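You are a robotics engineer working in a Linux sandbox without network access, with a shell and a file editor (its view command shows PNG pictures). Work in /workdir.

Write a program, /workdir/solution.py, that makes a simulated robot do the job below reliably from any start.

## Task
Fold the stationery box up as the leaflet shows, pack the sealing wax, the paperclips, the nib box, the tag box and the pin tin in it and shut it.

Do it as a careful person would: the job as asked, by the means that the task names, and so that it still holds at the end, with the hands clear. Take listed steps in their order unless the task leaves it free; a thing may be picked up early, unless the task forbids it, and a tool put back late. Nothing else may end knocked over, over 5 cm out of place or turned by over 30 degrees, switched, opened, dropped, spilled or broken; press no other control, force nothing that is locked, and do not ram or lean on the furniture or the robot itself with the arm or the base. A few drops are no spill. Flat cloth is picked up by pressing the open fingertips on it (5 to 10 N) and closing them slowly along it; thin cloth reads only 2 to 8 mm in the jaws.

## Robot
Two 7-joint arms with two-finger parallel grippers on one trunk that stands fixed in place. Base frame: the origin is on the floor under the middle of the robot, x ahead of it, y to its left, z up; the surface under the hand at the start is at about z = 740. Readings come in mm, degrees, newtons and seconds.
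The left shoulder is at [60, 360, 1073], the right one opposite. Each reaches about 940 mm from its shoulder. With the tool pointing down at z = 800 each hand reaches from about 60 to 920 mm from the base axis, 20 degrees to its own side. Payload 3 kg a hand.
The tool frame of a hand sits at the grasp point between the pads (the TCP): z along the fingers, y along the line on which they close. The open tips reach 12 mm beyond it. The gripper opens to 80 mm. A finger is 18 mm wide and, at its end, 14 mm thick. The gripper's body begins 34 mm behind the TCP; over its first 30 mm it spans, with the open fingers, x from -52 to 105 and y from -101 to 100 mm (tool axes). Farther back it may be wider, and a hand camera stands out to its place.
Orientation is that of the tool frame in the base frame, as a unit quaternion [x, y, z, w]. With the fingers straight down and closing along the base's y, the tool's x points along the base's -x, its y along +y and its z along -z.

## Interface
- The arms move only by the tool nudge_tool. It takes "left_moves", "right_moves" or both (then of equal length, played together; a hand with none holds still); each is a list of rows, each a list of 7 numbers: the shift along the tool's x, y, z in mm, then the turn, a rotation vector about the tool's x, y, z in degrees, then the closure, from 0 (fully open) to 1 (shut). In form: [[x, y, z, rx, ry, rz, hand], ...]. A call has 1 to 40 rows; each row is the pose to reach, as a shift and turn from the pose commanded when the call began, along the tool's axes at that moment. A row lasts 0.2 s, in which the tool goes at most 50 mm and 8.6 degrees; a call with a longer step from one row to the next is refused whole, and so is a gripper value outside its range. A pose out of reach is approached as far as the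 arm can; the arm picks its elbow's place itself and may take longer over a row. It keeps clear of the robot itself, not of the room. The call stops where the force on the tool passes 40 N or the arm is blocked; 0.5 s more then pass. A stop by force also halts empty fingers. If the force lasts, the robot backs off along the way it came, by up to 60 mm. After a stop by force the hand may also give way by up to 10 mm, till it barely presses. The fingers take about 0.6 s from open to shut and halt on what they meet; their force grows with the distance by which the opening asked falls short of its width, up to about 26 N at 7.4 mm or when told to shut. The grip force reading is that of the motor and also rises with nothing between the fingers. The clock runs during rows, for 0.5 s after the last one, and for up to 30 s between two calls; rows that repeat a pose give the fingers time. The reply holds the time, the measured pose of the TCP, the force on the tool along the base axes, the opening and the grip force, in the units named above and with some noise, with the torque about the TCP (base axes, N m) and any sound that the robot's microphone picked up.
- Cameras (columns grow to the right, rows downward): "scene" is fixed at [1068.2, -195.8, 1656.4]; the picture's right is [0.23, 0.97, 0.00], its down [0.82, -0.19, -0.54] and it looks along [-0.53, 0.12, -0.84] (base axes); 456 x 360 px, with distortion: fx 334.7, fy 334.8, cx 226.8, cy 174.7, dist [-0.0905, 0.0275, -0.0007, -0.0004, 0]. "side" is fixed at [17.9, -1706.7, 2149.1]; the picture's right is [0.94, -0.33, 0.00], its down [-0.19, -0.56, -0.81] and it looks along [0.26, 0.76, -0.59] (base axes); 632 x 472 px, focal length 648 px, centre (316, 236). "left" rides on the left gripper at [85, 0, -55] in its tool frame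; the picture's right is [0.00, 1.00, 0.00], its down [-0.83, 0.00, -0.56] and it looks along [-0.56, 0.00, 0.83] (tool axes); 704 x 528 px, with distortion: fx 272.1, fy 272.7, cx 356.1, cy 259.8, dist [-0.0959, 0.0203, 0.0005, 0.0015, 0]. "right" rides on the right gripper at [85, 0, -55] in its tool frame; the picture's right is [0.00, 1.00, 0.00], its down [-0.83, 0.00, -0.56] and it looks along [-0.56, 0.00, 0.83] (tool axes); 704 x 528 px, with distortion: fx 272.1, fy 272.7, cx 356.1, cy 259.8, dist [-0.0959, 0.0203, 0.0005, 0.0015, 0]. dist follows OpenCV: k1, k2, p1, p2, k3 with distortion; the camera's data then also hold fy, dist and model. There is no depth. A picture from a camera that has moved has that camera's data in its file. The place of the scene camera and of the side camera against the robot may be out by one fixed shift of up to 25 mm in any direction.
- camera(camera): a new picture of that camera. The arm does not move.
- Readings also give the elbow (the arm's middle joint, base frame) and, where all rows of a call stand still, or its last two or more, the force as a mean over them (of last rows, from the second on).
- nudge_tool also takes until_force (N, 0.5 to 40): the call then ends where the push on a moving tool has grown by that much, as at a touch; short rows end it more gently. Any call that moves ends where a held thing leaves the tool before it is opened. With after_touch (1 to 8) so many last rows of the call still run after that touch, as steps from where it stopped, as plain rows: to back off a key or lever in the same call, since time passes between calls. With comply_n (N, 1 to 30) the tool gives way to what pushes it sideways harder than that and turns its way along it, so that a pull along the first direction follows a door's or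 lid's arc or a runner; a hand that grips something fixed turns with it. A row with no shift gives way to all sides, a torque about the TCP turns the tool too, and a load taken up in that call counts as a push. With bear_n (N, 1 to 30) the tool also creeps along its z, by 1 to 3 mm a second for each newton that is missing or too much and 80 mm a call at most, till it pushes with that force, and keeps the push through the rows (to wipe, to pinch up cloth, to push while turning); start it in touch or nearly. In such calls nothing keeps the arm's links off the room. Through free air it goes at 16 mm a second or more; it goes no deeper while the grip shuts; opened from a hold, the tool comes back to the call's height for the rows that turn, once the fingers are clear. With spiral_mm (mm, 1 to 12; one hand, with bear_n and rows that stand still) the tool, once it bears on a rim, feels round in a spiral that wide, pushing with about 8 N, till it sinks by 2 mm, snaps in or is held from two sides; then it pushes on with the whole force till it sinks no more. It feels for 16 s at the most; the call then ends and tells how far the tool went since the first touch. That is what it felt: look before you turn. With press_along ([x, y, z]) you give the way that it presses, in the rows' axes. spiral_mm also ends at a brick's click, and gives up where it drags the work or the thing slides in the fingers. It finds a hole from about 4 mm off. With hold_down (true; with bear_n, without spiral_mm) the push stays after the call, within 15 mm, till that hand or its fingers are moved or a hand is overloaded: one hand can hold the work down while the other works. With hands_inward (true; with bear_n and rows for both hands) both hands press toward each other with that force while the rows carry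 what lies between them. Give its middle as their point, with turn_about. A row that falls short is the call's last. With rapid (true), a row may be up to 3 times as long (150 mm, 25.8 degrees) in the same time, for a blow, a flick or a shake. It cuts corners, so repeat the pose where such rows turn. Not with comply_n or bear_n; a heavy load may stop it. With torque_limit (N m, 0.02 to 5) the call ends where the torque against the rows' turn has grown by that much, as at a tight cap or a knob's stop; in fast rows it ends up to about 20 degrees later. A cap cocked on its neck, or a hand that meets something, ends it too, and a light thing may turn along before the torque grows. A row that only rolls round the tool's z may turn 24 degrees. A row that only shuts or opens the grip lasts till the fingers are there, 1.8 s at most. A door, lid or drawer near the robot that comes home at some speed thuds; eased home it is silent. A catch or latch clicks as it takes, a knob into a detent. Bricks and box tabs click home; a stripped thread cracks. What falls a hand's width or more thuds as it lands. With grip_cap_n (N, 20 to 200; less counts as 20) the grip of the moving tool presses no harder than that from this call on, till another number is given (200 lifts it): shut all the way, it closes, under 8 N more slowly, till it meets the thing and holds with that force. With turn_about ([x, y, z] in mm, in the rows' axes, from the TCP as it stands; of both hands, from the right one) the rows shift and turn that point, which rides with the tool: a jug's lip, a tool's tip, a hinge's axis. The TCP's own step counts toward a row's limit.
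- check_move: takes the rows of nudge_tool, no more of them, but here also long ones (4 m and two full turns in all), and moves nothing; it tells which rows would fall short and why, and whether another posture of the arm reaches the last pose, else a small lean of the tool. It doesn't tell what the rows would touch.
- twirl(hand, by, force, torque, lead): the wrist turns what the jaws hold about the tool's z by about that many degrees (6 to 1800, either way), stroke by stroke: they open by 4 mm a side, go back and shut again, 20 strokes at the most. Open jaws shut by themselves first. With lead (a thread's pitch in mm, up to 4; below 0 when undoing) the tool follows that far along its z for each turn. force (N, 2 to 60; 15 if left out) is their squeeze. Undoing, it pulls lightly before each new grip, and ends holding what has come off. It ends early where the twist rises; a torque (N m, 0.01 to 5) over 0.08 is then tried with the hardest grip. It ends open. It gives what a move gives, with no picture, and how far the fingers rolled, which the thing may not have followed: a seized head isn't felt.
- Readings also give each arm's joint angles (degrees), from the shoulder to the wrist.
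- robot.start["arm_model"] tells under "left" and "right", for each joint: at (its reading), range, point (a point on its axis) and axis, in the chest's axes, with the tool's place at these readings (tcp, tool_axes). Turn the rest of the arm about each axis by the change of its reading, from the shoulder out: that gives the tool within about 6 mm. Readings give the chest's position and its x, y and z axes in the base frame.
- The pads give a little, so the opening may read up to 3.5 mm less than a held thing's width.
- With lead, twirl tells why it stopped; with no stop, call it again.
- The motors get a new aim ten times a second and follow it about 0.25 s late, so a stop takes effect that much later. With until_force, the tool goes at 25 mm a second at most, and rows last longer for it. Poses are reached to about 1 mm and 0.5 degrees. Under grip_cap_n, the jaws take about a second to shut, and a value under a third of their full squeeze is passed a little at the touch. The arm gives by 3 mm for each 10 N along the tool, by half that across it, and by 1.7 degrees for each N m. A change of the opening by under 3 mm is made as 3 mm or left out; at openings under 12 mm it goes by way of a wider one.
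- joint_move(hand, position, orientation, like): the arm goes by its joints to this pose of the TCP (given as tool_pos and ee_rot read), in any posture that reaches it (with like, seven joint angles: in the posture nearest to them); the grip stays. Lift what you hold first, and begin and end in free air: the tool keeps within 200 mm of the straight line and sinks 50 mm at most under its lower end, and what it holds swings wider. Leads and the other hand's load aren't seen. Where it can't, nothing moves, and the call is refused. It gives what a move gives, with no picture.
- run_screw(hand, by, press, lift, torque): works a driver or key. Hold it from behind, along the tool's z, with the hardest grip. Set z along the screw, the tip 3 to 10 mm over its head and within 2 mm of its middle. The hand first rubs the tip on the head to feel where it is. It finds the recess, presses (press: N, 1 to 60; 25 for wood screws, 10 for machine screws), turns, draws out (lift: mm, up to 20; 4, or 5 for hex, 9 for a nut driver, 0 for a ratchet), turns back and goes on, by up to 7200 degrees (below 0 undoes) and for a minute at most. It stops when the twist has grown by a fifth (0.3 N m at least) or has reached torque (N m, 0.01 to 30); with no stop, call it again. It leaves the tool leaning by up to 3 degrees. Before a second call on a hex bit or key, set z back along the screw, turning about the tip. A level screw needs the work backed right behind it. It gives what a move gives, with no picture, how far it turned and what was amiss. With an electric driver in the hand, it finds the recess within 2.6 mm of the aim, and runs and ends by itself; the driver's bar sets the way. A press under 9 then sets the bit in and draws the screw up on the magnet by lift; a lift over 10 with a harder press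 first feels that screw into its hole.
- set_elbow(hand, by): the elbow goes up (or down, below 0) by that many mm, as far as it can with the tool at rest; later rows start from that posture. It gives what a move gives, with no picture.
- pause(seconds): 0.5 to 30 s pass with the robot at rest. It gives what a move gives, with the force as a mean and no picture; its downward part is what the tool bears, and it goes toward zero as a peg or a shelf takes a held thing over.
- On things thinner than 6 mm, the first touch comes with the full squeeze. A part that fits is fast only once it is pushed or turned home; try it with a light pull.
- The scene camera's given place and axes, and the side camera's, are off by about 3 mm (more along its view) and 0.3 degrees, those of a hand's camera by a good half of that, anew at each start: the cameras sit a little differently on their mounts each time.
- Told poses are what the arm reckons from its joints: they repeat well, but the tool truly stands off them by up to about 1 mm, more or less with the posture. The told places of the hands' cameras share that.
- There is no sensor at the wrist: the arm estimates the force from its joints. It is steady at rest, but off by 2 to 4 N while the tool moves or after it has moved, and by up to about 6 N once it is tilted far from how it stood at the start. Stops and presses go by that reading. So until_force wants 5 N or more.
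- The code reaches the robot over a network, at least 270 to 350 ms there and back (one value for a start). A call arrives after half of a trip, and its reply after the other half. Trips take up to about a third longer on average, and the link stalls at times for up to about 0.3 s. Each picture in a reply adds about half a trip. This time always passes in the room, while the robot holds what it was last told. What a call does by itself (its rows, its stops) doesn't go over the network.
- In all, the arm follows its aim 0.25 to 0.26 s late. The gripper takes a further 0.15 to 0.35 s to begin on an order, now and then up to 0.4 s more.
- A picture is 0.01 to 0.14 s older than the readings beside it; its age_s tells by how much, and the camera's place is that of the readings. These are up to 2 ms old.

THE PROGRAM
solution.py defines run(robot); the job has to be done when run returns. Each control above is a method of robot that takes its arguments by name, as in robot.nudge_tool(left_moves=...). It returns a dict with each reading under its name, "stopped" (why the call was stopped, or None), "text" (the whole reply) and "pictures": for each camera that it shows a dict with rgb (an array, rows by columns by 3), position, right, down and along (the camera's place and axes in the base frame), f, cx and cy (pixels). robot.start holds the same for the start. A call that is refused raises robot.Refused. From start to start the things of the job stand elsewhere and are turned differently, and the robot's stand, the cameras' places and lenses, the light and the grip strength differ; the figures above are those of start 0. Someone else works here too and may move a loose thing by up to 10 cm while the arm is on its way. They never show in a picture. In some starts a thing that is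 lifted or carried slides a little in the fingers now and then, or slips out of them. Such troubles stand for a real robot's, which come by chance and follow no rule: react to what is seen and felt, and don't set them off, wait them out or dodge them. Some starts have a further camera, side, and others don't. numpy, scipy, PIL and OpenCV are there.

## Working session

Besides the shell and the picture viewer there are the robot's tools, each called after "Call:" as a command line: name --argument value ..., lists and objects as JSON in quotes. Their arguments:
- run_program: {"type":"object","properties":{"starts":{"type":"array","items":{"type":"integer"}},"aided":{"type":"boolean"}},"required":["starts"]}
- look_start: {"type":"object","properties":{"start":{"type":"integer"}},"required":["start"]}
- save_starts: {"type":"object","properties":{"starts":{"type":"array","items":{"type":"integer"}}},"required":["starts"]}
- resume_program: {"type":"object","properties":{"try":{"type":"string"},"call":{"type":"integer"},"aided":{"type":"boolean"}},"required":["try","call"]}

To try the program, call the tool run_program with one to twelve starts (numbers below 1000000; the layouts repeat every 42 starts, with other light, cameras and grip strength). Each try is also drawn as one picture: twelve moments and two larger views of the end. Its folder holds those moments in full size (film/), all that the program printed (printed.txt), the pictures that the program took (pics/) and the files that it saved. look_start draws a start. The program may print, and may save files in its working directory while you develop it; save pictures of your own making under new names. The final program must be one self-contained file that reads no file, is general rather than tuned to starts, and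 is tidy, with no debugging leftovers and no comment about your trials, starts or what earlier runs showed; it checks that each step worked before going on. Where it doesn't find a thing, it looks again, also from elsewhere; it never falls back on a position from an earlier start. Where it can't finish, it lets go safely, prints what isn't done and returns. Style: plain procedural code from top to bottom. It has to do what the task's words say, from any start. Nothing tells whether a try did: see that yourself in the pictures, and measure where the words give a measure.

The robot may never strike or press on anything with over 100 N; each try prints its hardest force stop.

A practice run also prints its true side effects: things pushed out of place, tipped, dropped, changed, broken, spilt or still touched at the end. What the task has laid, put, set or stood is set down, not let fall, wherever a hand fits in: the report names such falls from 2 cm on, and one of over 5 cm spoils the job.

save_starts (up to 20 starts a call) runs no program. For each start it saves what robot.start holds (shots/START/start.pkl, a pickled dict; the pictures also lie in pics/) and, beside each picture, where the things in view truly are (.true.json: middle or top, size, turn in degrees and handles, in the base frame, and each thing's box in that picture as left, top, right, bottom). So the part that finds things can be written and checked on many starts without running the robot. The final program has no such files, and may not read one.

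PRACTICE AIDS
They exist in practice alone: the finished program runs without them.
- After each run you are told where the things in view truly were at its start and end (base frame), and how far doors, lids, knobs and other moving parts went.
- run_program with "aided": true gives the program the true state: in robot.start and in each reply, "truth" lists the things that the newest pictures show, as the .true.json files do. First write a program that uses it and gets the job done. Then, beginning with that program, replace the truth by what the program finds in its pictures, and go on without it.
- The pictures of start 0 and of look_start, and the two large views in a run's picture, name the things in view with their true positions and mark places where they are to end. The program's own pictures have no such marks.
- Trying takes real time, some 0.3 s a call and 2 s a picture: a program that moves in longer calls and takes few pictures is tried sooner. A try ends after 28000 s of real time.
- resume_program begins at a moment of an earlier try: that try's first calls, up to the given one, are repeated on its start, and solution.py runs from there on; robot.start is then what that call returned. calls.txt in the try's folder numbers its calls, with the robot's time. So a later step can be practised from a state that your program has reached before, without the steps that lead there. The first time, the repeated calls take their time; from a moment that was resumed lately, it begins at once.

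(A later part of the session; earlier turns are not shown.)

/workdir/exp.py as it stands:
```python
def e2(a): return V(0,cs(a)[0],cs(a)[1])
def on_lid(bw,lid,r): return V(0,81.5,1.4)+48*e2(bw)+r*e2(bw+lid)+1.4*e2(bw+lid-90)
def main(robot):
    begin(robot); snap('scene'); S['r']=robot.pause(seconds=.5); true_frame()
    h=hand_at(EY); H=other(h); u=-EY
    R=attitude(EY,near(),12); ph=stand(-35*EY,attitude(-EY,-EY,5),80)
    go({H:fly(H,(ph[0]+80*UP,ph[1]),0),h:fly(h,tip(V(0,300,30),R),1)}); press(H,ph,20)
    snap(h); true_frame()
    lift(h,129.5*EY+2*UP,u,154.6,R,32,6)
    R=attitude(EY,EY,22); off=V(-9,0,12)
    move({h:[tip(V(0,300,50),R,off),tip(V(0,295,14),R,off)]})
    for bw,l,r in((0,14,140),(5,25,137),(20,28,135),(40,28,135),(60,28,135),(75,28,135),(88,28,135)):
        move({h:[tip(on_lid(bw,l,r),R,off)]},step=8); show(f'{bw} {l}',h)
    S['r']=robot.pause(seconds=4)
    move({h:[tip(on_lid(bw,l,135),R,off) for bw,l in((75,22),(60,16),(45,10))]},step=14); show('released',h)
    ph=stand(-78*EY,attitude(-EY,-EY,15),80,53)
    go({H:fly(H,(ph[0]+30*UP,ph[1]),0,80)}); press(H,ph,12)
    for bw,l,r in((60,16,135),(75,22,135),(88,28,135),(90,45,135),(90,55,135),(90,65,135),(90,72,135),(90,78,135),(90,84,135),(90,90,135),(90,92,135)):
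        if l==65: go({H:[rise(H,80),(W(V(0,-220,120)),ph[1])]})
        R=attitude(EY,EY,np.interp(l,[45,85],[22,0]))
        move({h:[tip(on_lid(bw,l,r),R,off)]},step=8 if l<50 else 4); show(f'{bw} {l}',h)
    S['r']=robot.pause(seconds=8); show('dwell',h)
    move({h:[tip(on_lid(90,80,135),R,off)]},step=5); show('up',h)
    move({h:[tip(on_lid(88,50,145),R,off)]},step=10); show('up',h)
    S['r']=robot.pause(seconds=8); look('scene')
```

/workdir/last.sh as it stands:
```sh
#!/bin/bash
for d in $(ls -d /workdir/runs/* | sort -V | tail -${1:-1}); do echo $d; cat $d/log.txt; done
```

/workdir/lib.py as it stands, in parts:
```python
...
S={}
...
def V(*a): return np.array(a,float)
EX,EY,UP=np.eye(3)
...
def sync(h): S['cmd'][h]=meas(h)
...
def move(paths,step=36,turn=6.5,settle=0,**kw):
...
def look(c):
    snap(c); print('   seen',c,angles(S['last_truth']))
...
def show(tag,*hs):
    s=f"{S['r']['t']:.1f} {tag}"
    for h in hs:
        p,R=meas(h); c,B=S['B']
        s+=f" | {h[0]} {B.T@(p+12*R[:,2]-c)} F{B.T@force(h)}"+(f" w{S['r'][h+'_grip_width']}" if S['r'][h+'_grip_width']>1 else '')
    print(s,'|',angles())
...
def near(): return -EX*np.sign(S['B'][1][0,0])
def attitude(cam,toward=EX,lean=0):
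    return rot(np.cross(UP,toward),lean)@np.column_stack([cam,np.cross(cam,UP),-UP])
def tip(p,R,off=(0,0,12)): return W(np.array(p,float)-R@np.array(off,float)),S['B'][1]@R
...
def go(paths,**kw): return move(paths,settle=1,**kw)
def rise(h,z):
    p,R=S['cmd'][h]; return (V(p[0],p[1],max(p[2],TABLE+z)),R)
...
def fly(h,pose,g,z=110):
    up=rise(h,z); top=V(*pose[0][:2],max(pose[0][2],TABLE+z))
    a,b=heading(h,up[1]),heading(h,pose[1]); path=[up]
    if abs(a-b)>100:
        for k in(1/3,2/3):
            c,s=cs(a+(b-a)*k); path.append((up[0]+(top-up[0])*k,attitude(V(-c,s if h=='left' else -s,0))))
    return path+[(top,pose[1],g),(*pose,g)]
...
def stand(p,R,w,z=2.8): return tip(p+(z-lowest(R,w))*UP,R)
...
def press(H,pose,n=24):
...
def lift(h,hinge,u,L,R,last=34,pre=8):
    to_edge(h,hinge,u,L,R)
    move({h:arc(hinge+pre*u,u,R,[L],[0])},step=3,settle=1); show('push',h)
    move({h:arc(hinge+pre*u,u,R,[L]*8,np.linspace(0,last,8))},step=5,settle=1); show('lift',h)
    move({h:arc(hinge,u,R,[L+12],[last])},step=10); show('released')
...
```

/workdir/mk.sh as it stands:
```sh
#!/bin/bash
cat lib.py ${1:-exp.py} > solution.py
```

```bash
cd /workdir && ./last.sh | sed -E 's/([lr]fe|fw|iw|wt)=[0-9]+ ?//g'
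```

```text
/workdir/runs/062_start0
496.9 hold 9 | r [0.8 -34.6 4.0] F[-4.3 -4.7 19.8] w80.0 | @565,-39,-11 lfp=99 llw=91 ls=89 rlw=91 rs=89 
502.4 push | l [12.8 292.1 4.7] F[0.1 10.6 2.9] | @565,-39,-11 lfp=106 llw=91 ls=89 rlw=91 rs=89 
507.9 lift | l [13.2 263.8 86.5] F[-0.4 1.4 0.7] | @566,-39,-11 lfp=99 llw=91 ls=89 rlw=91 rs=89 
509.3 released | @566,-39,-11 lfp=99 ls=89 rlw=91 rs=89 
514.1 0 14 | l [-1.0 274.3 30.0] F[1.2 2.8 0.3] | @566,-39,-11 l=1 lfp=122 llw=91 ls=89 rlw=91 rs=89 
516.2 5 25 | l [-1.4 258.0 69.3] F[-0.7 0.3 0.0] | @566,-39,-11 lfp=99 llw=91 ls=89 rlw=91 rs=89 
518.5 20 28 | l [-1.0 226.1 113.8] F[1.7 1.9 -0.2] | @566,-39,-11 lfp=99 llw=91 ls=89 rlw=91 rs=89 
521.0 40 28 | l [-1.8 178.7 152.6] F[1.2 1.1 -0.3] | @566,-39,-11 lbe=66 ls=89 rbe=67 rs=89 
523.5 60 28 | l [-1.2 120.0 174.5] F[0.1 1.8 -0.3] | @566,-39,-11 lbe=66 ls=89 rbe=67 rs=89 
525.5 75 28 | l [-1.9 73.1 175.7] F[-0.3 2.5 0.2] | @566,-39,-11 lbe=66 ls=89 rbe=67 rs=89 
527.6 88 28 | l [-1.3 33.9 167.3] F[-0.0 1.6 0.7] | @566,-39,-11 lbe=66 ls=89 rbe=67 rs=89 
536.3 released | l [-1.0 202.4 141.6] F[-0.1 1.2 0.0] | @566,-39,-11 lbe=66 lfp=99 ls=89 rbe=67 rs=89 
546.7 hold 9 | r [0.8 -78.2 52.2] F[-2.3 -2.6 11.4] w80.0 | @566,-39,-11 lfp=99 llw=91 ls=89 rlw=91 rs=89 
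549.2 60 16 | l [-1.8 147.5 169.6] F[0.8 1.4 0.8] | @566,-39,-11 lbe=66 ls=89 rbe=67 rs=89 
551.6 75 22 | l [-1.7 87.1 178.2] F[0.7 1.3 0.6] | @566,-39,-11 lbe=66 ls=89 rbe=67 rs=89 
554.0 88 28 | l [-1.6 33.5 166.6] F[0.6 1.2 0.4] | @566,-39,-11 lbe=66 ls=89 rbe=67 rs=89 
556.1 90 45 | l [-1.6 -4.6 141.0] F[0.4 1.9 1.5] | @566,-39,-11 lbe=66 ls=89 rbe=67 rs=89 
558.2 90 55 | l [-1.5 -19.8 124.5] F[0.9 0.3 0.3] | @566,-39,-11 lbe=66 ls=89 rbe=67 rs=89 
563.4 90 65 | l [-1.2 -31.2 105.5] F[0.4 1.8 1.5] | @566,-39,-11 lbe=66 ls=89 rbe=67 rs=89 
565.3 90 72 | l [-1.7 -37.4 90.1] F[-0.7 0.6 1.8] | @566,-39,-11 lbe=66 ls=89 rbe=67 rs=89 
567.0 90 78 | l [-2.0 -40.9 77.2] F[0.3 0.5 1.5] | @566,-39,-11 lbe=66 ls=89 rbe=67 rs=89 
568.7 90 84 | l [-1.5 -43.1 63.6] F[0.9 0.3 0.9] | @566,-39,-11 lbe=66 ls=89 rbe=67 rs=89 
570.4 90 90 | l [-1.3 -43.7 50.2] F[1.4 0.4 1.8] | @566,-39,-11 lbe=66 ls=89 rbe=67 rs=89 
571.7 90 92 | l [-1.5 -44.0 45.3] F[0.7 0.4 1.8] | @566,-39,-11 lbe=66 ls=89 rbe=67 rs=89 
580.6 dwell | l [-1.5 -43.9 45.4] F[0.7 0.4 1.8] | @566,-39,-11 lbe=66 ls=89 rbe=67 rs=89 
582.8 up | l [-1.6 -41.9 73.2] F[0.1 0.4 -0.4] | @566,-39,-11 lbe=66 ls=89 rbe=67 rs=89 
585.4 up | l [-1.6 -14.6 146.0] F[1.4 0.4 -0.8] | @566,-39,-11 lbe=66 ls=89 rbe=67 rs=89 
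   seen scene @566,-39,-11 lbe=66 ls=89 rbe=67 rs=89 
```

```bash
cd /workdir; python3 - <<'E'
s=open('exp.py').read()
s=s.replace("R=attitude(EY,near(),12); ph","R=attitude(near(),EY,10); ph").replace("tip(V(0,300,30),R),1)","tip(V(0,284,60),R),.5)")
a=s.index("    lift(h,129"); b=s.index("        move({h:[tip(on_lid(bw,l,r),R,off)]},step=8)")
s=s[:a]+"""    def grip(a,lean): return tip(on_lid(a,0,153.2)+16*e2(90-lean),attitude(near(),EY,lean))
    move({h:[grip(0,5)]},step=10); move({h:[(*grip(0,5),1)]},settle=5); show('pinched',h)
    for a,lean in((15,0),(30,-10),(45,-20)):
        move({h:[grip(a,lean)]},step=10); show(f'lift {a}',h)
    move({h:[(*grip(45,-20),0)]},settle=5); show('open',h)
    move({h:[rise(h,220)]}); look('scene')
    R=attitude(EY,EY,22); off=V(-9,0,12)
    move({h:[tip(V(0,300,200),R,off),tip(V(0,295,45),R,off)]})
    for bw,l,r in((20,4,140),(30,12,137),(40,20,135),(60,22,135),(75,22,135),(88,22,135)):
"""+s[b:]
open('exp.py','w').write(s)
E
./mk.sh
```

```text
(no output)
```

Call:
resume_program --try "061_start0" --call 189 --aided true

```text
start 0: the program ran to its end; ended at 512 s after 13 calls; force stops 1, the hardest at 82 N; side effects: vr box is still touched; picture: runs/063_start0/film.png
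truly, at the start (base frame, mm): stationery box middle [556.0, -35.0, 741.0], turned -8.0 degrees; sealing wax middle [571.0, -381.0, 749.0], turned -118.0 degrees; stationery box inside top [556.0, -33.0, 743.0], turned -8.0 degrees; paperclips middle [728.0, -227.0, 750.0], turned -100.0 degrees; nib box middle [554.0, 385.0, 749.0], turned 87.0 degrees; tag box middle [782.0, 302.0, 749.0], turned -51.0 degrees; pin tin middle [695.0, -416.0, 750.0], turned -120.0 degrees; stationery box lid middle [586.0, 169.0, 741.0], turned to 0.0 degrees (shut 90.0, open 0.0); stationery box back wall middle [571.0, 70.0, 741.0], turned to -0.0 degrees (shut 90.0, open 0.0); stationery box left lid wing middle [477.0, 188.0, 741.0], turned to 0.0 degrees (shut 90.0, open 0.0); stationery box left back ear middle [452.0, 87.0, 741.0], turned to 0.0 degrees (shut 90.0, open 0.0); stationery box inner wall middle [532.0, -193.0, 741.0], turned to 0.0 degrees (shut 90.0, open 0.0); stationery box lid flap middle [599.0, 264.0, 741.0], turned to 0.0 degrees (shut 90.0, open 0.0); stationery box wall top middle [536.0, -166.0, 741.0], turned to -0.0 degrees (shut 90.0, open 0.0); stationery box right lid wing middle [695.0, 156.0, 741.0], turned to 0.0 degrees (shut 90.0, open 0.0); stationery box right back ear middle [690.0, 52.0, 741.0], turned to 0.0 degrees (shut 90.0, open 0.0)
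truly, at the end (base frame, mm): stationery box middle [566.0, -38.0, 741.0], turned -10.0 degrees; sealing wax middle [571.0, -381.0, 749.0], turned -118.0 degrees; stationery box inside top [566.0, -37.0, 743.0], turned -10.0 degrees; paperclips middle [708.0, -176.0, 750.0], turned -101.0 degrees; nib box middle [554.0, 385.0, 749.0], turned 87.0 degrees; tag box middle [782.0, 302.0, 749.0], turned -51.0 degrees; pin tin middle [695.0, -416.0, 750.0], turned -120.0 degrees; stationery box inner wall middle [552.0, -112.0, 767.0], turned to 98.9 degrees (shut 90.0, open 0.0); stationery box front wall middle [551.0, -119.0, 766.0], turned to 89.5 degrees (shut 90.0, open 0.0); stationery box wall top middle [552.0, -115.0, 790.0], turned to 80.1 degrees (shut 90.0, open 0.0); stationery box right front ear middle [618.0, -128.0, 766.0], turned to 89.8 degrees (shut 90.0, open 0.0); stationery box right side middle [661.0, -56.0, 766.0], turned to 88.6 degrees (shut 90.0, open 0.0); stationery box left side middle [470.0, -21.0, 766.0], turned to 88.6 degrees (shut 90.0, open 0.0); stationery box lid flap middle [617.0, 238.0, 786.0], turned to 79.7 degrees (shut 90.0, open 0.0); stationery box back wall middle [585.0, 66.0, 741.0], turned to -0.0 degrees (shut 90.0, open 0.0); stationery box right back ear middle [653.0, 36.0, 766.0], turned to 67.4 degrees (shut 90.0, open 0.0)
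truly, parts that move: stationery box lid turns from 90 (shut) to 0 (open) degrees: 0 at the start, 0 to 38.1 on the way, 38.1 at the end; stationery box back wall turns from 90 (shut) to 0 (open) degrees: -0 at the start, -0 to -0 on the way, -0 at the end; stationery box left lid wing turns from 90 (shut) to 0 (open) degrees: 0 at the start, 0 to 90.8 on the way, 90.8 at the end; stationery box left back ear turns from 90 (shut) to 0 (open) degrees: 0 at the start, 0 to 65.8 on the way, 65.8 at the end; stationery box inner wall turns from 90 (shut) to 0 (open) degrees: 0 at the start, 0 to 98.9 on the way, 98.9 at the end; stationery box lid flap turns from 90 (shut) to 0 (open) degrees: 0 at the start, 0 to 98.9 on the way, 79.7 at the end; stationery box wall top turns from 90 (shut) to 0 (open) degrees: -0 at the start, -0 to 80.1 on the way, 80.1 at the end; stationery box right lid wing turns from 90 (shut) to 0 (open) degrees: 0 at the start, 0 to 91.4 on the way, 91.4 at the end
```

```bash
cd /workdir && ./last.sh | sed -E 's/([lr]fe|fw|iw|wt|[lr]s)=[0-9]+ ?//g'
```

```text
/workdir/runs/063_start0
499.2 hold 9 | r [1.0 -35.1 3.7] F[-2.6 -4.2 19.6] w79.7 | @565,-39,-11 lfp=99 llw=91 rlw=91 
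504.2 pinched | l [-0.4 284.1 15.5] F[0.8 -0.1 1.7] w2.9 | @565,-39,-11 lfp=85 llw=91 
506.3 lift 15 | l [-0.9 275.8 67.1] F[0.5 -0.6 -1.4] w2.9 | @565,-39,-11 l=9 lfp=73 llw=91 
508.4 lift 30 | l [-1.1 253.3 115.7] F[1.9 -2.3 -3.2] w2.9 | @566,-38,-11,tilt1 l=24 lfp=65 llw=91 
510.5 lift 45 | l [-1.3 219.4 157.1] F[0.4 -1.2 -3.8] w2.9 | @566,-38,-10,tilt4 l=38 lfp=58 llw=91 
   ! 511.9 ['stopped in row 1 (right hand): the force on the tool passed its limit at 82 N (the readings are from after the stop)']
     left elbow [229.0, 288.0, 1342.9] q [22.8, 19.7, 0.7, 117.2, -26.1, 50.8, 31.2]
     right elbow [293.1, -260.1, 1278.9] q [20.7, 36.4, 8.0, 121.1, -2.8, 19.8, -49.7]
511.9 ABORT | l [-0.8 220.2 157.3] F[-0.2 -0.1 1.5] w69.8 | r [2.0 -33.9 4.1] F[2.1 -0.0 1.1] w80.0 | @566,-38,-10 lfp=80 rbe=67 
```

```bash
cd /workdir; tail -2 runs/063_start0/calls.txt; python3 - <<'E'
s=open('exp.py').read()
a=s.index("    R=attitude(near(),EY,10); ph"); b=s.index("    R=attitude(EY,EY,22); off")
s=s[:a]+"""    S['g'][h]=0; move({h:[rise(h,230)],H:[rise(H,70)]},settle=4); sync(h); sync(H); look('scene')
    ph=stand(30*EY,attitude(-EY,-EY,15),80)
    go({H:fly(H,(ph[0]+60*UP,ph[1]),0,60),h:[(*tip(V(0,300,220),attitude(EY)),1)]}); press(H,ph,16)
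"""+s[b:]
s=s.replace("tip(V(0,295,45),R,off)","tip(V(0,295,25),R,off)").replace("((20,4,140),(30,12,137),(40,20,135),(60,22,135),(75,22,135),(88,22,135))","((0,15,138),(5,28,132),(20,30,130),(40,30,130),(60,30,130),(70,30,130))").replace("((75,22),(60,16),(45,10))","((55,22),(40,16),(30,10))").replace("((60,16,135),(75,22,135),","((45,18,130),(60,25,130),(75,28,130),")
open('exp.py','w').write(s)
E
./mk.sh
```

```text
201 510.5 s nudge_tool
202 511.9 s nudge_tool
```

Call:
resume_program --try "063_start0" --call 202 --aided true

```text
start 0: the program ran to its end; ended at 536 s after 12 calls; force stops 2, the hardest at 82 N; side effects: none; picture: runs/064_start0/film.png
truly, at the start (base frame, mm): stationery box middle [556.0, -35.0, 741.0], turned -8.0 degrees; sealing wax middle [571.0, -381.0, 749.0], turned -118.0 degrees; stationery box inside top [556.0, -33.0, 743.0], turned -8.0 degrees; paperclips middle [728.0, -227.0, 750.0], turned -100.0 degrees; nib box middle [554.0, 385.0, 749.0], turned 87.0 degrees; tag box middle [782.0, 302.0, 749.0], turned -51.0 degrees; pin tin middle [695.0, -416.0, 750.0], turned -120.0 degrees; stationery box lid middle [586.0, 169.0, 741.0], turned to 0.0 degrees (shut 90.0, open 0.0); stationery box back wall middle [571.0, 70.0, 741.0], turned to -0.0 degrees (shut 90.0, open 0.0); stationery box left lid wing middle [477.0, 188.0, 741.0], turned to 0.0 degrees (shut 90.0, open 0.0); stationery box left back ear middle [452.0, 87.0, 741.0], turned to 0.0 degrees (shut 90.0, open 0.0); stationery box inner wall middle [532.0, -193.0, 741.0], turned to 0.0 degrees (shut 90.0, open 0.0); stationery box lid flap middle [599.0, 264.0, 741.0], turned to 0.0 degrees (shut 90.0, open 0.0); stationery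 box wall top middle [536.0, -166.0, 741.0], turned to -0.0 degrees (shut 90.0, open 0.0); stationery box right lid wing middle [695.0, 156.0, 741.0], turned to 0.0 degrees (shut 90.0, open 0.0); stationery box right back ear middle [690.0, 52.0, 741.0], turned to 0.0 degrees (shut 90.0, open 0.0)
truly, at the end (base frame, mm): stationery box middle [564.0, -55.0, 742.0], turned -10.0 degrees; sealing wax middle [571.0, -381.0, 749.0], turned -118.0 degrees; stationery box inside top [564.0, -53.0, 743.0], turned -10.0 degrees; paperclips middle [708.0, -176.0, 750.0], turned -101.0 degrees; nib box middle [554.0, 385.0, 749.0], turned 87.0 degrees; tag box middle [782.0, 302.0, 749.0], turned -51.0 degrees; pin tin middle [695.0, -416.0, 750.0], turned -120.0 degrees; stationery box lid flap middle [613.0, 215.0, 796.0], turned to 89.1 degrees (shut 90.0, open 0.0); stationery box back wall middle [583.0, 49.0, 742.0], turned to -0.0 degrees (shut 90.0, open 0.0); stationery box right back ear middle [651.0, 19.0, 766.0], turned to 67.2 degrees (shut 90.0, open 0.0); stationery box left back ear middle [509.0, 46.0, 766.0], turned to 65.7 degrees (shut 90.0, open 0.0); stationery box lid middle [601.0, 146.0, 759.0], turned to 13.3 degrees (shut 90.0, open 0.0); stationery box right side middle [659.0, -72.0, 766.0], turned to 89.3 degrees (shut 90.0, open 0.0); stationery box left side middle [469.0, -37.0, 766.0], turned to 89.5 degrees (shut 90.0, open 0.0); stationery box inner wall middle [550.0, -128.0, 766.0], turned to 87.6 degrees (shut 90.0, open 0.0); stationery box front wall middle [549.0, -135.0, 766.0], turned to 89.4 degrees (shut 90.0, open 0.0)
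truly, parts that move: stationery box lid turns from 90 (shut) to 0 (open) degrees: 0 at the start, 0 to 38.1 on the way, 13.3 at the end; stationery box back wall turns from 90 (shut) to 0 (open) degrees: -0 at the start, -0 to -0 on the way, -0 at the end; stationery box left lid wing turns from 90 (shut) to 0 (open) degrees: 0 at the start, 0 to 90.8 on the way, 90.8 at the end; stationery box left back ear turns from 90 (shut) to 0 (open) degrees: 0 at the start, 0 to 65.9 on the way, 65.7 at the end; stationery box inner wall turns from 90 (shut) to 0 (open) degrees: 0 at the start, 0 to 98.9 on the way, 87.6 at the end; stationery box lid flap turns from 90 (shut) to 0 (open) degrees: 0 at the start, 0 to 98.9 on the way, 89.1 at the end; stationery box wall top turns from 90 (shut) to 0 (open) degrees: -0 at the start, -0 to 86 on the way, 86 at the end; stationery box right lid wing turns from 90 (shut) to 0 (open) degrees: 0 at the start, 0 to 91.4 on the way, 91.4 at the end
```

```bash
cd /workdir && ./last.sh | sed -E 's/([lr]fe|fw|iw|wt|[lr]s)=[0-9]+ ?//g'
```

```text
/workdir/runs/064_start0
   seen scene @566,-38,-10 lbe=66 lfp=80 rbe=67 
529.1 hold 10 | r [2.2 29.4 7.7] F[-3.2 -4.1 22.3] w80.0 | @566,-38,-10 l=9 lbe=66 rbe=67 
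534.6 0 15 | l [1.4 281.0 36.5] F[-0.7 18.2 4.4] | @566,-40,-11 l=17 lbe=66 lfp=82 rbe=67 
   ! 536.2 ['stopped in row 4 (right hand): the force on the tool passed its limit at 70 N (the readings are from after the stop)']
     left elbow [293.9, 355.0, 1301.1] q [-3.2, 31.4, 13.0, 119.9, 28.2, 33.6, -116.4]
     right elbow [307.7, -254.9, 1258.1] q [18.6, 41.2, 14.3, 115.4, 2.2, 15.8, -53.0]
536.2 ABORT | l [0.8 269.0 51.3] F[-1.0 1.3 0.6] | r [2.2 29.5 5.3] F[0.2 1.2 7.8] w80.0 | @564,-54,-10 l=13 lbe=66 lfp=89 rbe=67 
```

```bash
cd /workdir && ls && cat lib.py
```

```text
[ctx4] dwell>=5s gives rest=0.6*max.
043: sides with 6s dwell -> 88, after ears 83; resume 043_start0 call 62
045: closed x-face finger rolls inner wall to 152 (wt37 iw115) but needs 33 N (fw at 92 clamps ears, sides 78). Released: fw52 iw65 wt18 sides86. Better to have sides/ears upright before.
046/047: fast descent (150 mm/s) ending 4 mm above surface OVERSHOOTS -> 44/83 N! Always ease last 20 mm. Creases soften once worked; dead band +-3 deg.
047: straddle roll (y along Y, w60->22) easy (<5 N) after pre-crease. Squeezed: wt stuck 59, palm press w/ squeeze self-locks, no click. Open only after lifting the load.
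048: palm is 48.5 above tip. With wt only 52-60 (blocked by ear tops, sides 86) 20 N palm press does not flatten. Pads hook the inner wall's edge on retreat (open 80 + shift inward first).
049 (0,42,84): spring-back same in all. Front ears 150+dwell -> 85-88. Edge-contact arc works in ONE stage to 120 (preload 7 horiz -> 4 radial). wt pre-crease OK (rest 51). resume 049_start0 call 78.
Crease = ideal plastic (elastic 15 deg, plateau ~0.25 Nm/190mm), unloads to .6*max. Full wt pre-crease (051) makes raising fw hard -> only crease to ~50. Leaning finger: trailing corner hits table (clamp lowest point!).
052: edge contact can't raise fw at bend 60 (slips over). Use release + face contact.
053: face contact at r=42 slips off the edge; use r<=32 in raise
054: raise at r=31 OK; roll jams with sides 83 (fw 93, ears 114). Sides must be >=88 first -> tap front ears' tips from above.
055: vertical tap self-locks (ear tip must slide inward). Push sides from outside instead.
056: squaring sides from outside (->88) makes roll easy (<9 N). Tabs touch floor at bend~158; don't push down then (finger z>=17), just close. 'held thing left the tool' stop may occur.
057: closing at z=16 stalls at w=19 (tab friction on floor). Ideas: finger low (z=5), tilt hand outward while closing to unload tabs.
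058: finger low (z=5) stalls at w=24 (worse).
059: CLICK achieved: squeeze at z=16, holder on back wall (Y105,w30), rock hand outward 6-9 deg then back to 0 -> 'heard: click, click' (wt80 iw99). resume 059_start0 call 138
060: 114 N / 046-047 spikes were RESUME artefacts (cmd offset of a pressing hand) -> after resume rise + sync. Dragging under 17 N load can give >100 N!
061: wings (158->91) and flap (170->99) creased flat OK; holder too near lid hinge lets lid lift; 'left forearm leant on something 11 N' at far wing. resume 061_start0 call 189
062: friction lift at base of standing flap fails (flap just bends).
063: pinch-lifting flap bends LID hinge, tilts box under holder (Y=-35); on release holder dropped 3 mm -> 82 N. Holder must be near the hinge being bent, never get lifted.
exp.py
exp_049.py
exp_056.py
exp_059.py
exp_061.py
exp_front.py
exp_front2.py
exp_sides.py
geo.py
last.sh
lay.py
lib.py
lib_old.py
mk.sh
mont.py
pics
runs
shots
solution.py
start0
summ.py
import numpy as np, cv2, json
from scipy.spatial.transform import Rotation as Rot
S={}
class Abort(Exception): pass
def run(robot):
    try: main(robot)
    except Abort: pass
def print(*a):
    with open('log.txt','a') as f: f.write(' '.join(map(str,a))+'\n')
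np.set_printoptions(suppress=True,linewidth=200,formatter={'float_kind':lambda x:f'{x:.1f}'})
def V(*a): return np.array(a,float)
EX,EY,UP=np.eye(3)
TABLE=740
HANDS=('left','right')
def other(h): return HANDS[h=='left']
def rot(axis,a): return Rot.from_rotvec(np.radians(a)*np.array(axis,float)).as_matrix()
def cs(a): return np.cos(np.radians(a)),np.sin(np.radians(a))
def meas(h): return np.array(S['r'][h+'_tool_pos'],float), Rot.from_quat(S['r'][h+'_ee_rot']).as_matrix()
def force(h): return np.array(S['r'][h+'_force'],float)
def sync(h): S['cmd'][h]=meas(h)
def begin(robot):
    S['robot']=robot; S['r']=robot.start
    if 'left_tool_pos' not in S['r']: S['r']=robot.pause(seconds=0.5)
    S['cmd']={h:meas(h) for h in HANDS}
    S['g']={h:(1. if S['r'][h+'_grip_width']<2 else max(0,round(1-S['r'][h+'_grip_width']/80,3))) for h in HANDS}
def rows_of(h,path,step,turn):
    p0,R0=S['cmd'][h]; out=[]
    for p,R,*g in path:
        w=Rot.from_matrix(R@R0.T).as_rotvec()
        n=int(max(1,np.ceil(np.linalg.norm(p-p0)/step),np.ceil(np.degrees(np.linalg.norm(w))/turn)))
        gg=g[0] if g else (out[-1][2] if out else S['g'][h])
        ks=np.arange(1,n+1)/n
        if step>=15 and np.linalg.norm(p-p0)>20: ks=np.sin(np.arange(1,n+3)/(n+2)*np.pi/2)*.5+.5*np.minimum(1,np.arange(1,n+3)/(n+.5))
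        out+=[(p0+(p-p0)*k,Rot.from_rotvec(w*k).as_matrix()@R0,gg) for k in ks]
        p0,R0=p,R
    return out
def move(paths,step=36,turn=6.5,settle=0,**kw):
    rows={h:rows_of(h,p,step,turn) for h,p in paths.items()}
    n=max(len(v) for v in rows.values())+settle
    for v in rows.values(): v+=[v[-1]]*(n-len(v))
    for a in range(0,n,40):
        args={}
        for h,v in rows.items():
            p0,R0=S['cmd'][h]
            args[h+'_moves']=[[*map(float,R0.T@(p-p0)),*map(float,Rot.from_matrix(R0.T@R).as_rotvec(degrees=True)),float(g)] for p,R,g in v[a:a+40]]
        r=S['r']=S['robot'].nudge_tool(**args,**kw); S['n']=S.get('n',0)+1
        short='out of reach' in r['text']
        for h,v in rows.items():
            p,R,g=v[a:a+40][-1]; S['cmd'][h]=(p,R); S['g'][h]=g
            if r['stopped'] or short or 'bear_n' in kw: sync(h)
        extra=[l for l in r['text'].split('\n') if l.split(':')[0] not in KNOWN]
        if extra: print('   !',r['t'],[e.split('; the commanded')[0][:200] for e in extra])
        if short or (r['stopped'] and 'until_force' not in kw):
            for h in HANDS: print('    ',h,'elbow',r[h+'_elbow'],'q',r[h+'_joint angles'])
            show('ABORT',*HANDS); raise Abort
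        if r['stopped']: return r['stopped']
KNOWN={'stops so far'}|{h+k for h in HANDS for k in('_tool_pos','_ee_rot','_force','_still pressing with','_mean force','_moment','_grip_width','_grip_force','_joint angles','_elbow'," joints allow a turn about the tool's z of")}|{'t','chest position','chest axes'}
def snap(c):
    r=S['robot'].camera(camera=c); S['last_truth']=r.get('truth'); return r['pictures'][c]
def angles(tr=None):
    tr=tr if tr is not None else S['r'].get('truth',[])
    o=[]
    for t in tr or []:
        n=t['name'].replace('stationery box ','')
        if 'now' in t and abs(t['now'])>=0.5: o.append(''.join(w[0] for w in n.split())+('p' if n=='lid flap' else '')+f"={t['now']:.0f}")
        elif n=='stationery box': o.append(f"@{t['centre'][0]:.0f},{t['centre'][1]:.0f},{t['yaw']:.0f}"+(f",tilt{t['tilt']}" if t['tilt'] else ''))
    return ' '.join(sorted(o))
def look(c):
    snap(c); print('   seen',c,angles(S['last_truth']))
def W(p): return S['B'][0]+S['B'][1]@np.array(p,float)
def show(tag,*hs):
    s=f"{S['r']['t']:.1f} {tag}"
    for h in hs:
        p,R=meas(h); c,B=S['B']
        s+=f" | {h[0]} {B.T@(p+12*R[:,2]-c)} F{B.T@force(h)}"+(f" w{S['r'][h+'_grip_width']}" if S['r'][h+'_grip_width']>1 else '')
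    print(s,'|',angles())
def frame(x,y,yaw): S['B']=(V(x,y,TABLE),rot(UP,yaw))
def true_frame():
    tr={t['name'].replace('stationery box ',''):t for t in S['r']['truth']}
    if 'stationery box' not in tr: return
    c=np.array(tr['stationery box']['centre'][:2]); y0=tr['stationery box']['yaw']
    P={'back wall':(0,81.5),'front wall':(0,-81.5),'left side':(-96.5,0),'right side':(96.5,0)}
    a=[(0,0)]+[P[n] for n in P if n in tr]; b=[c]+[tr[n]['pivot'][:2] for n in P if n in tr]
    a=np.array(a,float);b=np.array(b,float);a0=a-a.mean(0);b0=b-b.mean(0)
    yaw=np.degrees(np.arctan2((a0[:,0]*b0[:,1]-a0[:,1]*b0[:,0]).sum(),(a0*b0).sum())) if len(a)>2 else y0
    c=b.mean(0)-rot(UP,yaw)[:2,:2]@a.mean(0)
    frame(c[0],c[1],yaw)
def hand_at(d): return 'left' if (S['B'][1]@d)[1]>0 else 'right'
def near(): return -EX*np.sign(S['B'][1][0,0])
def attitude(cam,toward=EX,lean=0):
    return rot(np.cross(UP,toward),lean)@np.column_stack([cam,np.cross(cam,UP),-UP])
def tip(p,R,off=(0,0,12)): return W(np.array(p,float)-R@np.array(off,float)),S['B'][1]@R
def where(h,off=(0,0,12)):
    p,R=meas(h); return S['B'][1].T@(p+R@np.array(off,float)-S['B'][0])
def along(h,d): return [float(x) for x in S['cmd'][h][1].T@S['B'][1]@np.array(d,float)]
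def corner(R,u,w=0):
    return max((V(x,y,12) for x in(-9,9) for y in(-14-w/2,14+w/2)),key=lambda o:(R@o)@(u-UP))
def go(paths,**kw): return move(paths,settle=1,**kw)
def rise(h,z):
    p,R=S['cmd'][h]; return (V(p[0],p[1],max(p[2],TABLE+z)),R)
def heading(h,R):
    s=1 if h=='left' else -1
    return (np.degrees(np.arctan2(s*R[1,0],-R[0,0]))+100)%360-100
def fly(h,pose,g,z=110):
    up=rise(h,z); top=V(*pose[0][:2],max(pose[0][2],TABLE+z))
    a,b=heading(h,up[1]),heading(h,pose[1]); path=[up]
    if abs(a-b)>100:
        for k in(1/3,2/3):
            c,s=cs(a+(b-a)*k); path.append((up[0]+(top-up[0])*k,attitude(V(-c,s if h=='left' else -s,0))))
    return path+[(top,pose[1],g),(*pose,g)]
def hold(h,n=25):
    move({h:[S['cmd'][h]]*7},bear_n=n,hold_down=True,press_along=along(h,-UP))
def park_of(h,z=140):
    return W((EY if hand_at(EY)==h else -EY)*210+z*UP)
def come(poses,z=100):
    """poses {hand:(pose,g)}: by way of the parking places to above the poses"""
    go({h:fly(h,(park_of(h),p[1]),g,130)+[(V(p[0][0],p[0][1],max(p[0][2],TABLE+z)),p[1])] for h,(p,g) in poses.items()} if len(poses)==1 else {h:fly(h,(park_of(h),p[1]),g,130) for h,(p,g) in poses.items()})
    if len(poses)>1: go({h:[(V(p[0][0],p[0][1],max(p[0][2],TABLE+z)),p[1])] for h,(p,g) in poses.items()})
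def own(h): return (EY if hand_at(EY)==h else -EY)
def unit(v): return v/np.linalg.norm(v)
def ang(name):
    for t in S['r']['truth']:
        if t['name']=='stationery box '+name: return t['now']
def lowest(R,w=0): return min((R@V(x,y,12))[2] for x in(-9,9) for y in(-14-w/2,14+w/2))-(R@V(0,0,12))[2]
def stand(p,R,w,z=2.8): return tip(p+(z-lowest(R,w))*UP,R)
def felt(h): return S['B'][1].T@force(h)
def press(H,pose,n=24):
    for _ in range(3):
        try:
            move({H:[(pose[0]+4*UP,pose[1])]},settle=2); f0=force(H)[2]; d=n/3.
            for _ in range(3):
                move({H:[(pose[0]-d*UP,pose[1])]},step=1.5,settle=1); miss=n-force(H)[2]+f0
                if abs(miss)<3: break
                d+=np.clip(miss/2.4,-4,4)
            show(f'hold {d:.0f}',H); return
        except Abort: pass
    raise Abort
def arc(hinge,u,R,radii,angles_):
    off=corner(R,u)
    return [tip(hinge+r*(-u*cs(a)[0]+UP*cs(a)[1]),R,off) for r,a in zip(radii,angles_)]
def to_edge(h,hinge,u,L,R):
    p=arc(hinge,u,R,[L+6],[0])[0]
    move({h:[(p[0]+8*UP,R if 0 else p[1])]},step=20); go({h:[p]},step=4)
def lift(h,hinge,u,L,R,last=34,pre=8):
    to_edge(h,hinge,u,L,R)
    move({h:arc(hinge+pre*u,u,R,[L],[0])},step=3,settle=1); show('push',h)
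    move({h:arc(hinge+pre*u,u,R,[L]*8,np.linspace(0,last,8))},step=5,settle=1); show('lift',h)
    move({h:arc(hinge,u,R,[L+12],[last])},step=10); show('released')
def swing(h,hinge,u,L,R,last,dwell=1):
    to_edge(h,hinge,u,L,R)
    A=np.array([0,*np.linspace(0,last,int(last/6)+1)])
    move({h:arc(hinge,u,R,np.interp(A,[60,110],[L-6,L-8]),A)},step=7,settle=dwell); show(f'swing {last}',h)
    back=[a for a in(130,110,90) if a<last]
    move({h:arc(hinge,u,R,[L-8]*len(back)+[L+12],back+[35])},step=15); show('released')
def fold_side(out,a1=158):
    u=-out; h=hand_at(out); H=other(h); o=own(h)
    R=attitude(near(),o,15); hinge=96.5*out+60*o
    ph,g=(stand(45*u-45*o,attitude(-o,-o,20),80),0) if out@near()>0 else (stand(25*u-70*o,attitude(u),80),0)
    come({H:(ph,g),h:(tip(hinge-56*u+12*UP,R,corner(R,u)),1)})
    press(H,ph)
    snap(h); true_frame()
    lift(h,hinge,u,48.5,R); true_frame()
    swing(h,hinge,u,48.5,R,a1,dwell=30)
def fold_ear(h,out,end,a1,lean=8):
    R=attitude(near(),unit(6*out+20*end),21); path=[]
    c,s=cs(lean); up=out*s+UP*c; inn=-out*c+UP*s
    hinge=96.5*out+78.1*end+1.4*UP
    for a in np.linspace(-40,a1,20):
        c,s=cs(a)
        d=inn*s+end*c; n=-inn*c+end*s
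        off=corner(R,-end+(-out if a<90 else out)+UP)
        r=np.interp(a,[0,90],[48,44]) if a<90 else np.interp(a,[90,140],[26,30])
        path.append(tip(hinge+16*up+r*d+1.4*n,R,off))
    move({h:fly(h,path[0],1,70)})
    move({h:path},step=10,settle=25 if end[1]<0 else 2); show(f'ear {out[0]} {end[1]}',h)
    move({h:path[-2:8:-2]+[(path[8][0]+55*UP,path[8][1])]},step=20); show('released')
def check(paths):
    args={}
    n=max(len(v) for v in paths.values())
    for h,v in paths.items():
        p0,R0=S['cmd'][h]; v=v+[v[-1]]*(n-len(v))
        args[h+'_moves']=[[*map(float,R0.T@(p-p0)),*map(float,Rot.from_matrix(R0.T@R).as_rotvec(degrees=True)),float(g)] for p,R,g in v]
    return S['robot'].check_move(**args)['text']
def d2(a): return V(0,-cs(a)[0],cs(a)[1])
def on_inner(fw,bend,r):
    """point of the inner wall's outer face"""
    return V(0,-81.5,1.4)+48.2*d2(fw)+6.7*d2(fw+min(90,.65*bend))+r*d2(fw+bend)+1.4*d2(fw+bend-90)
```

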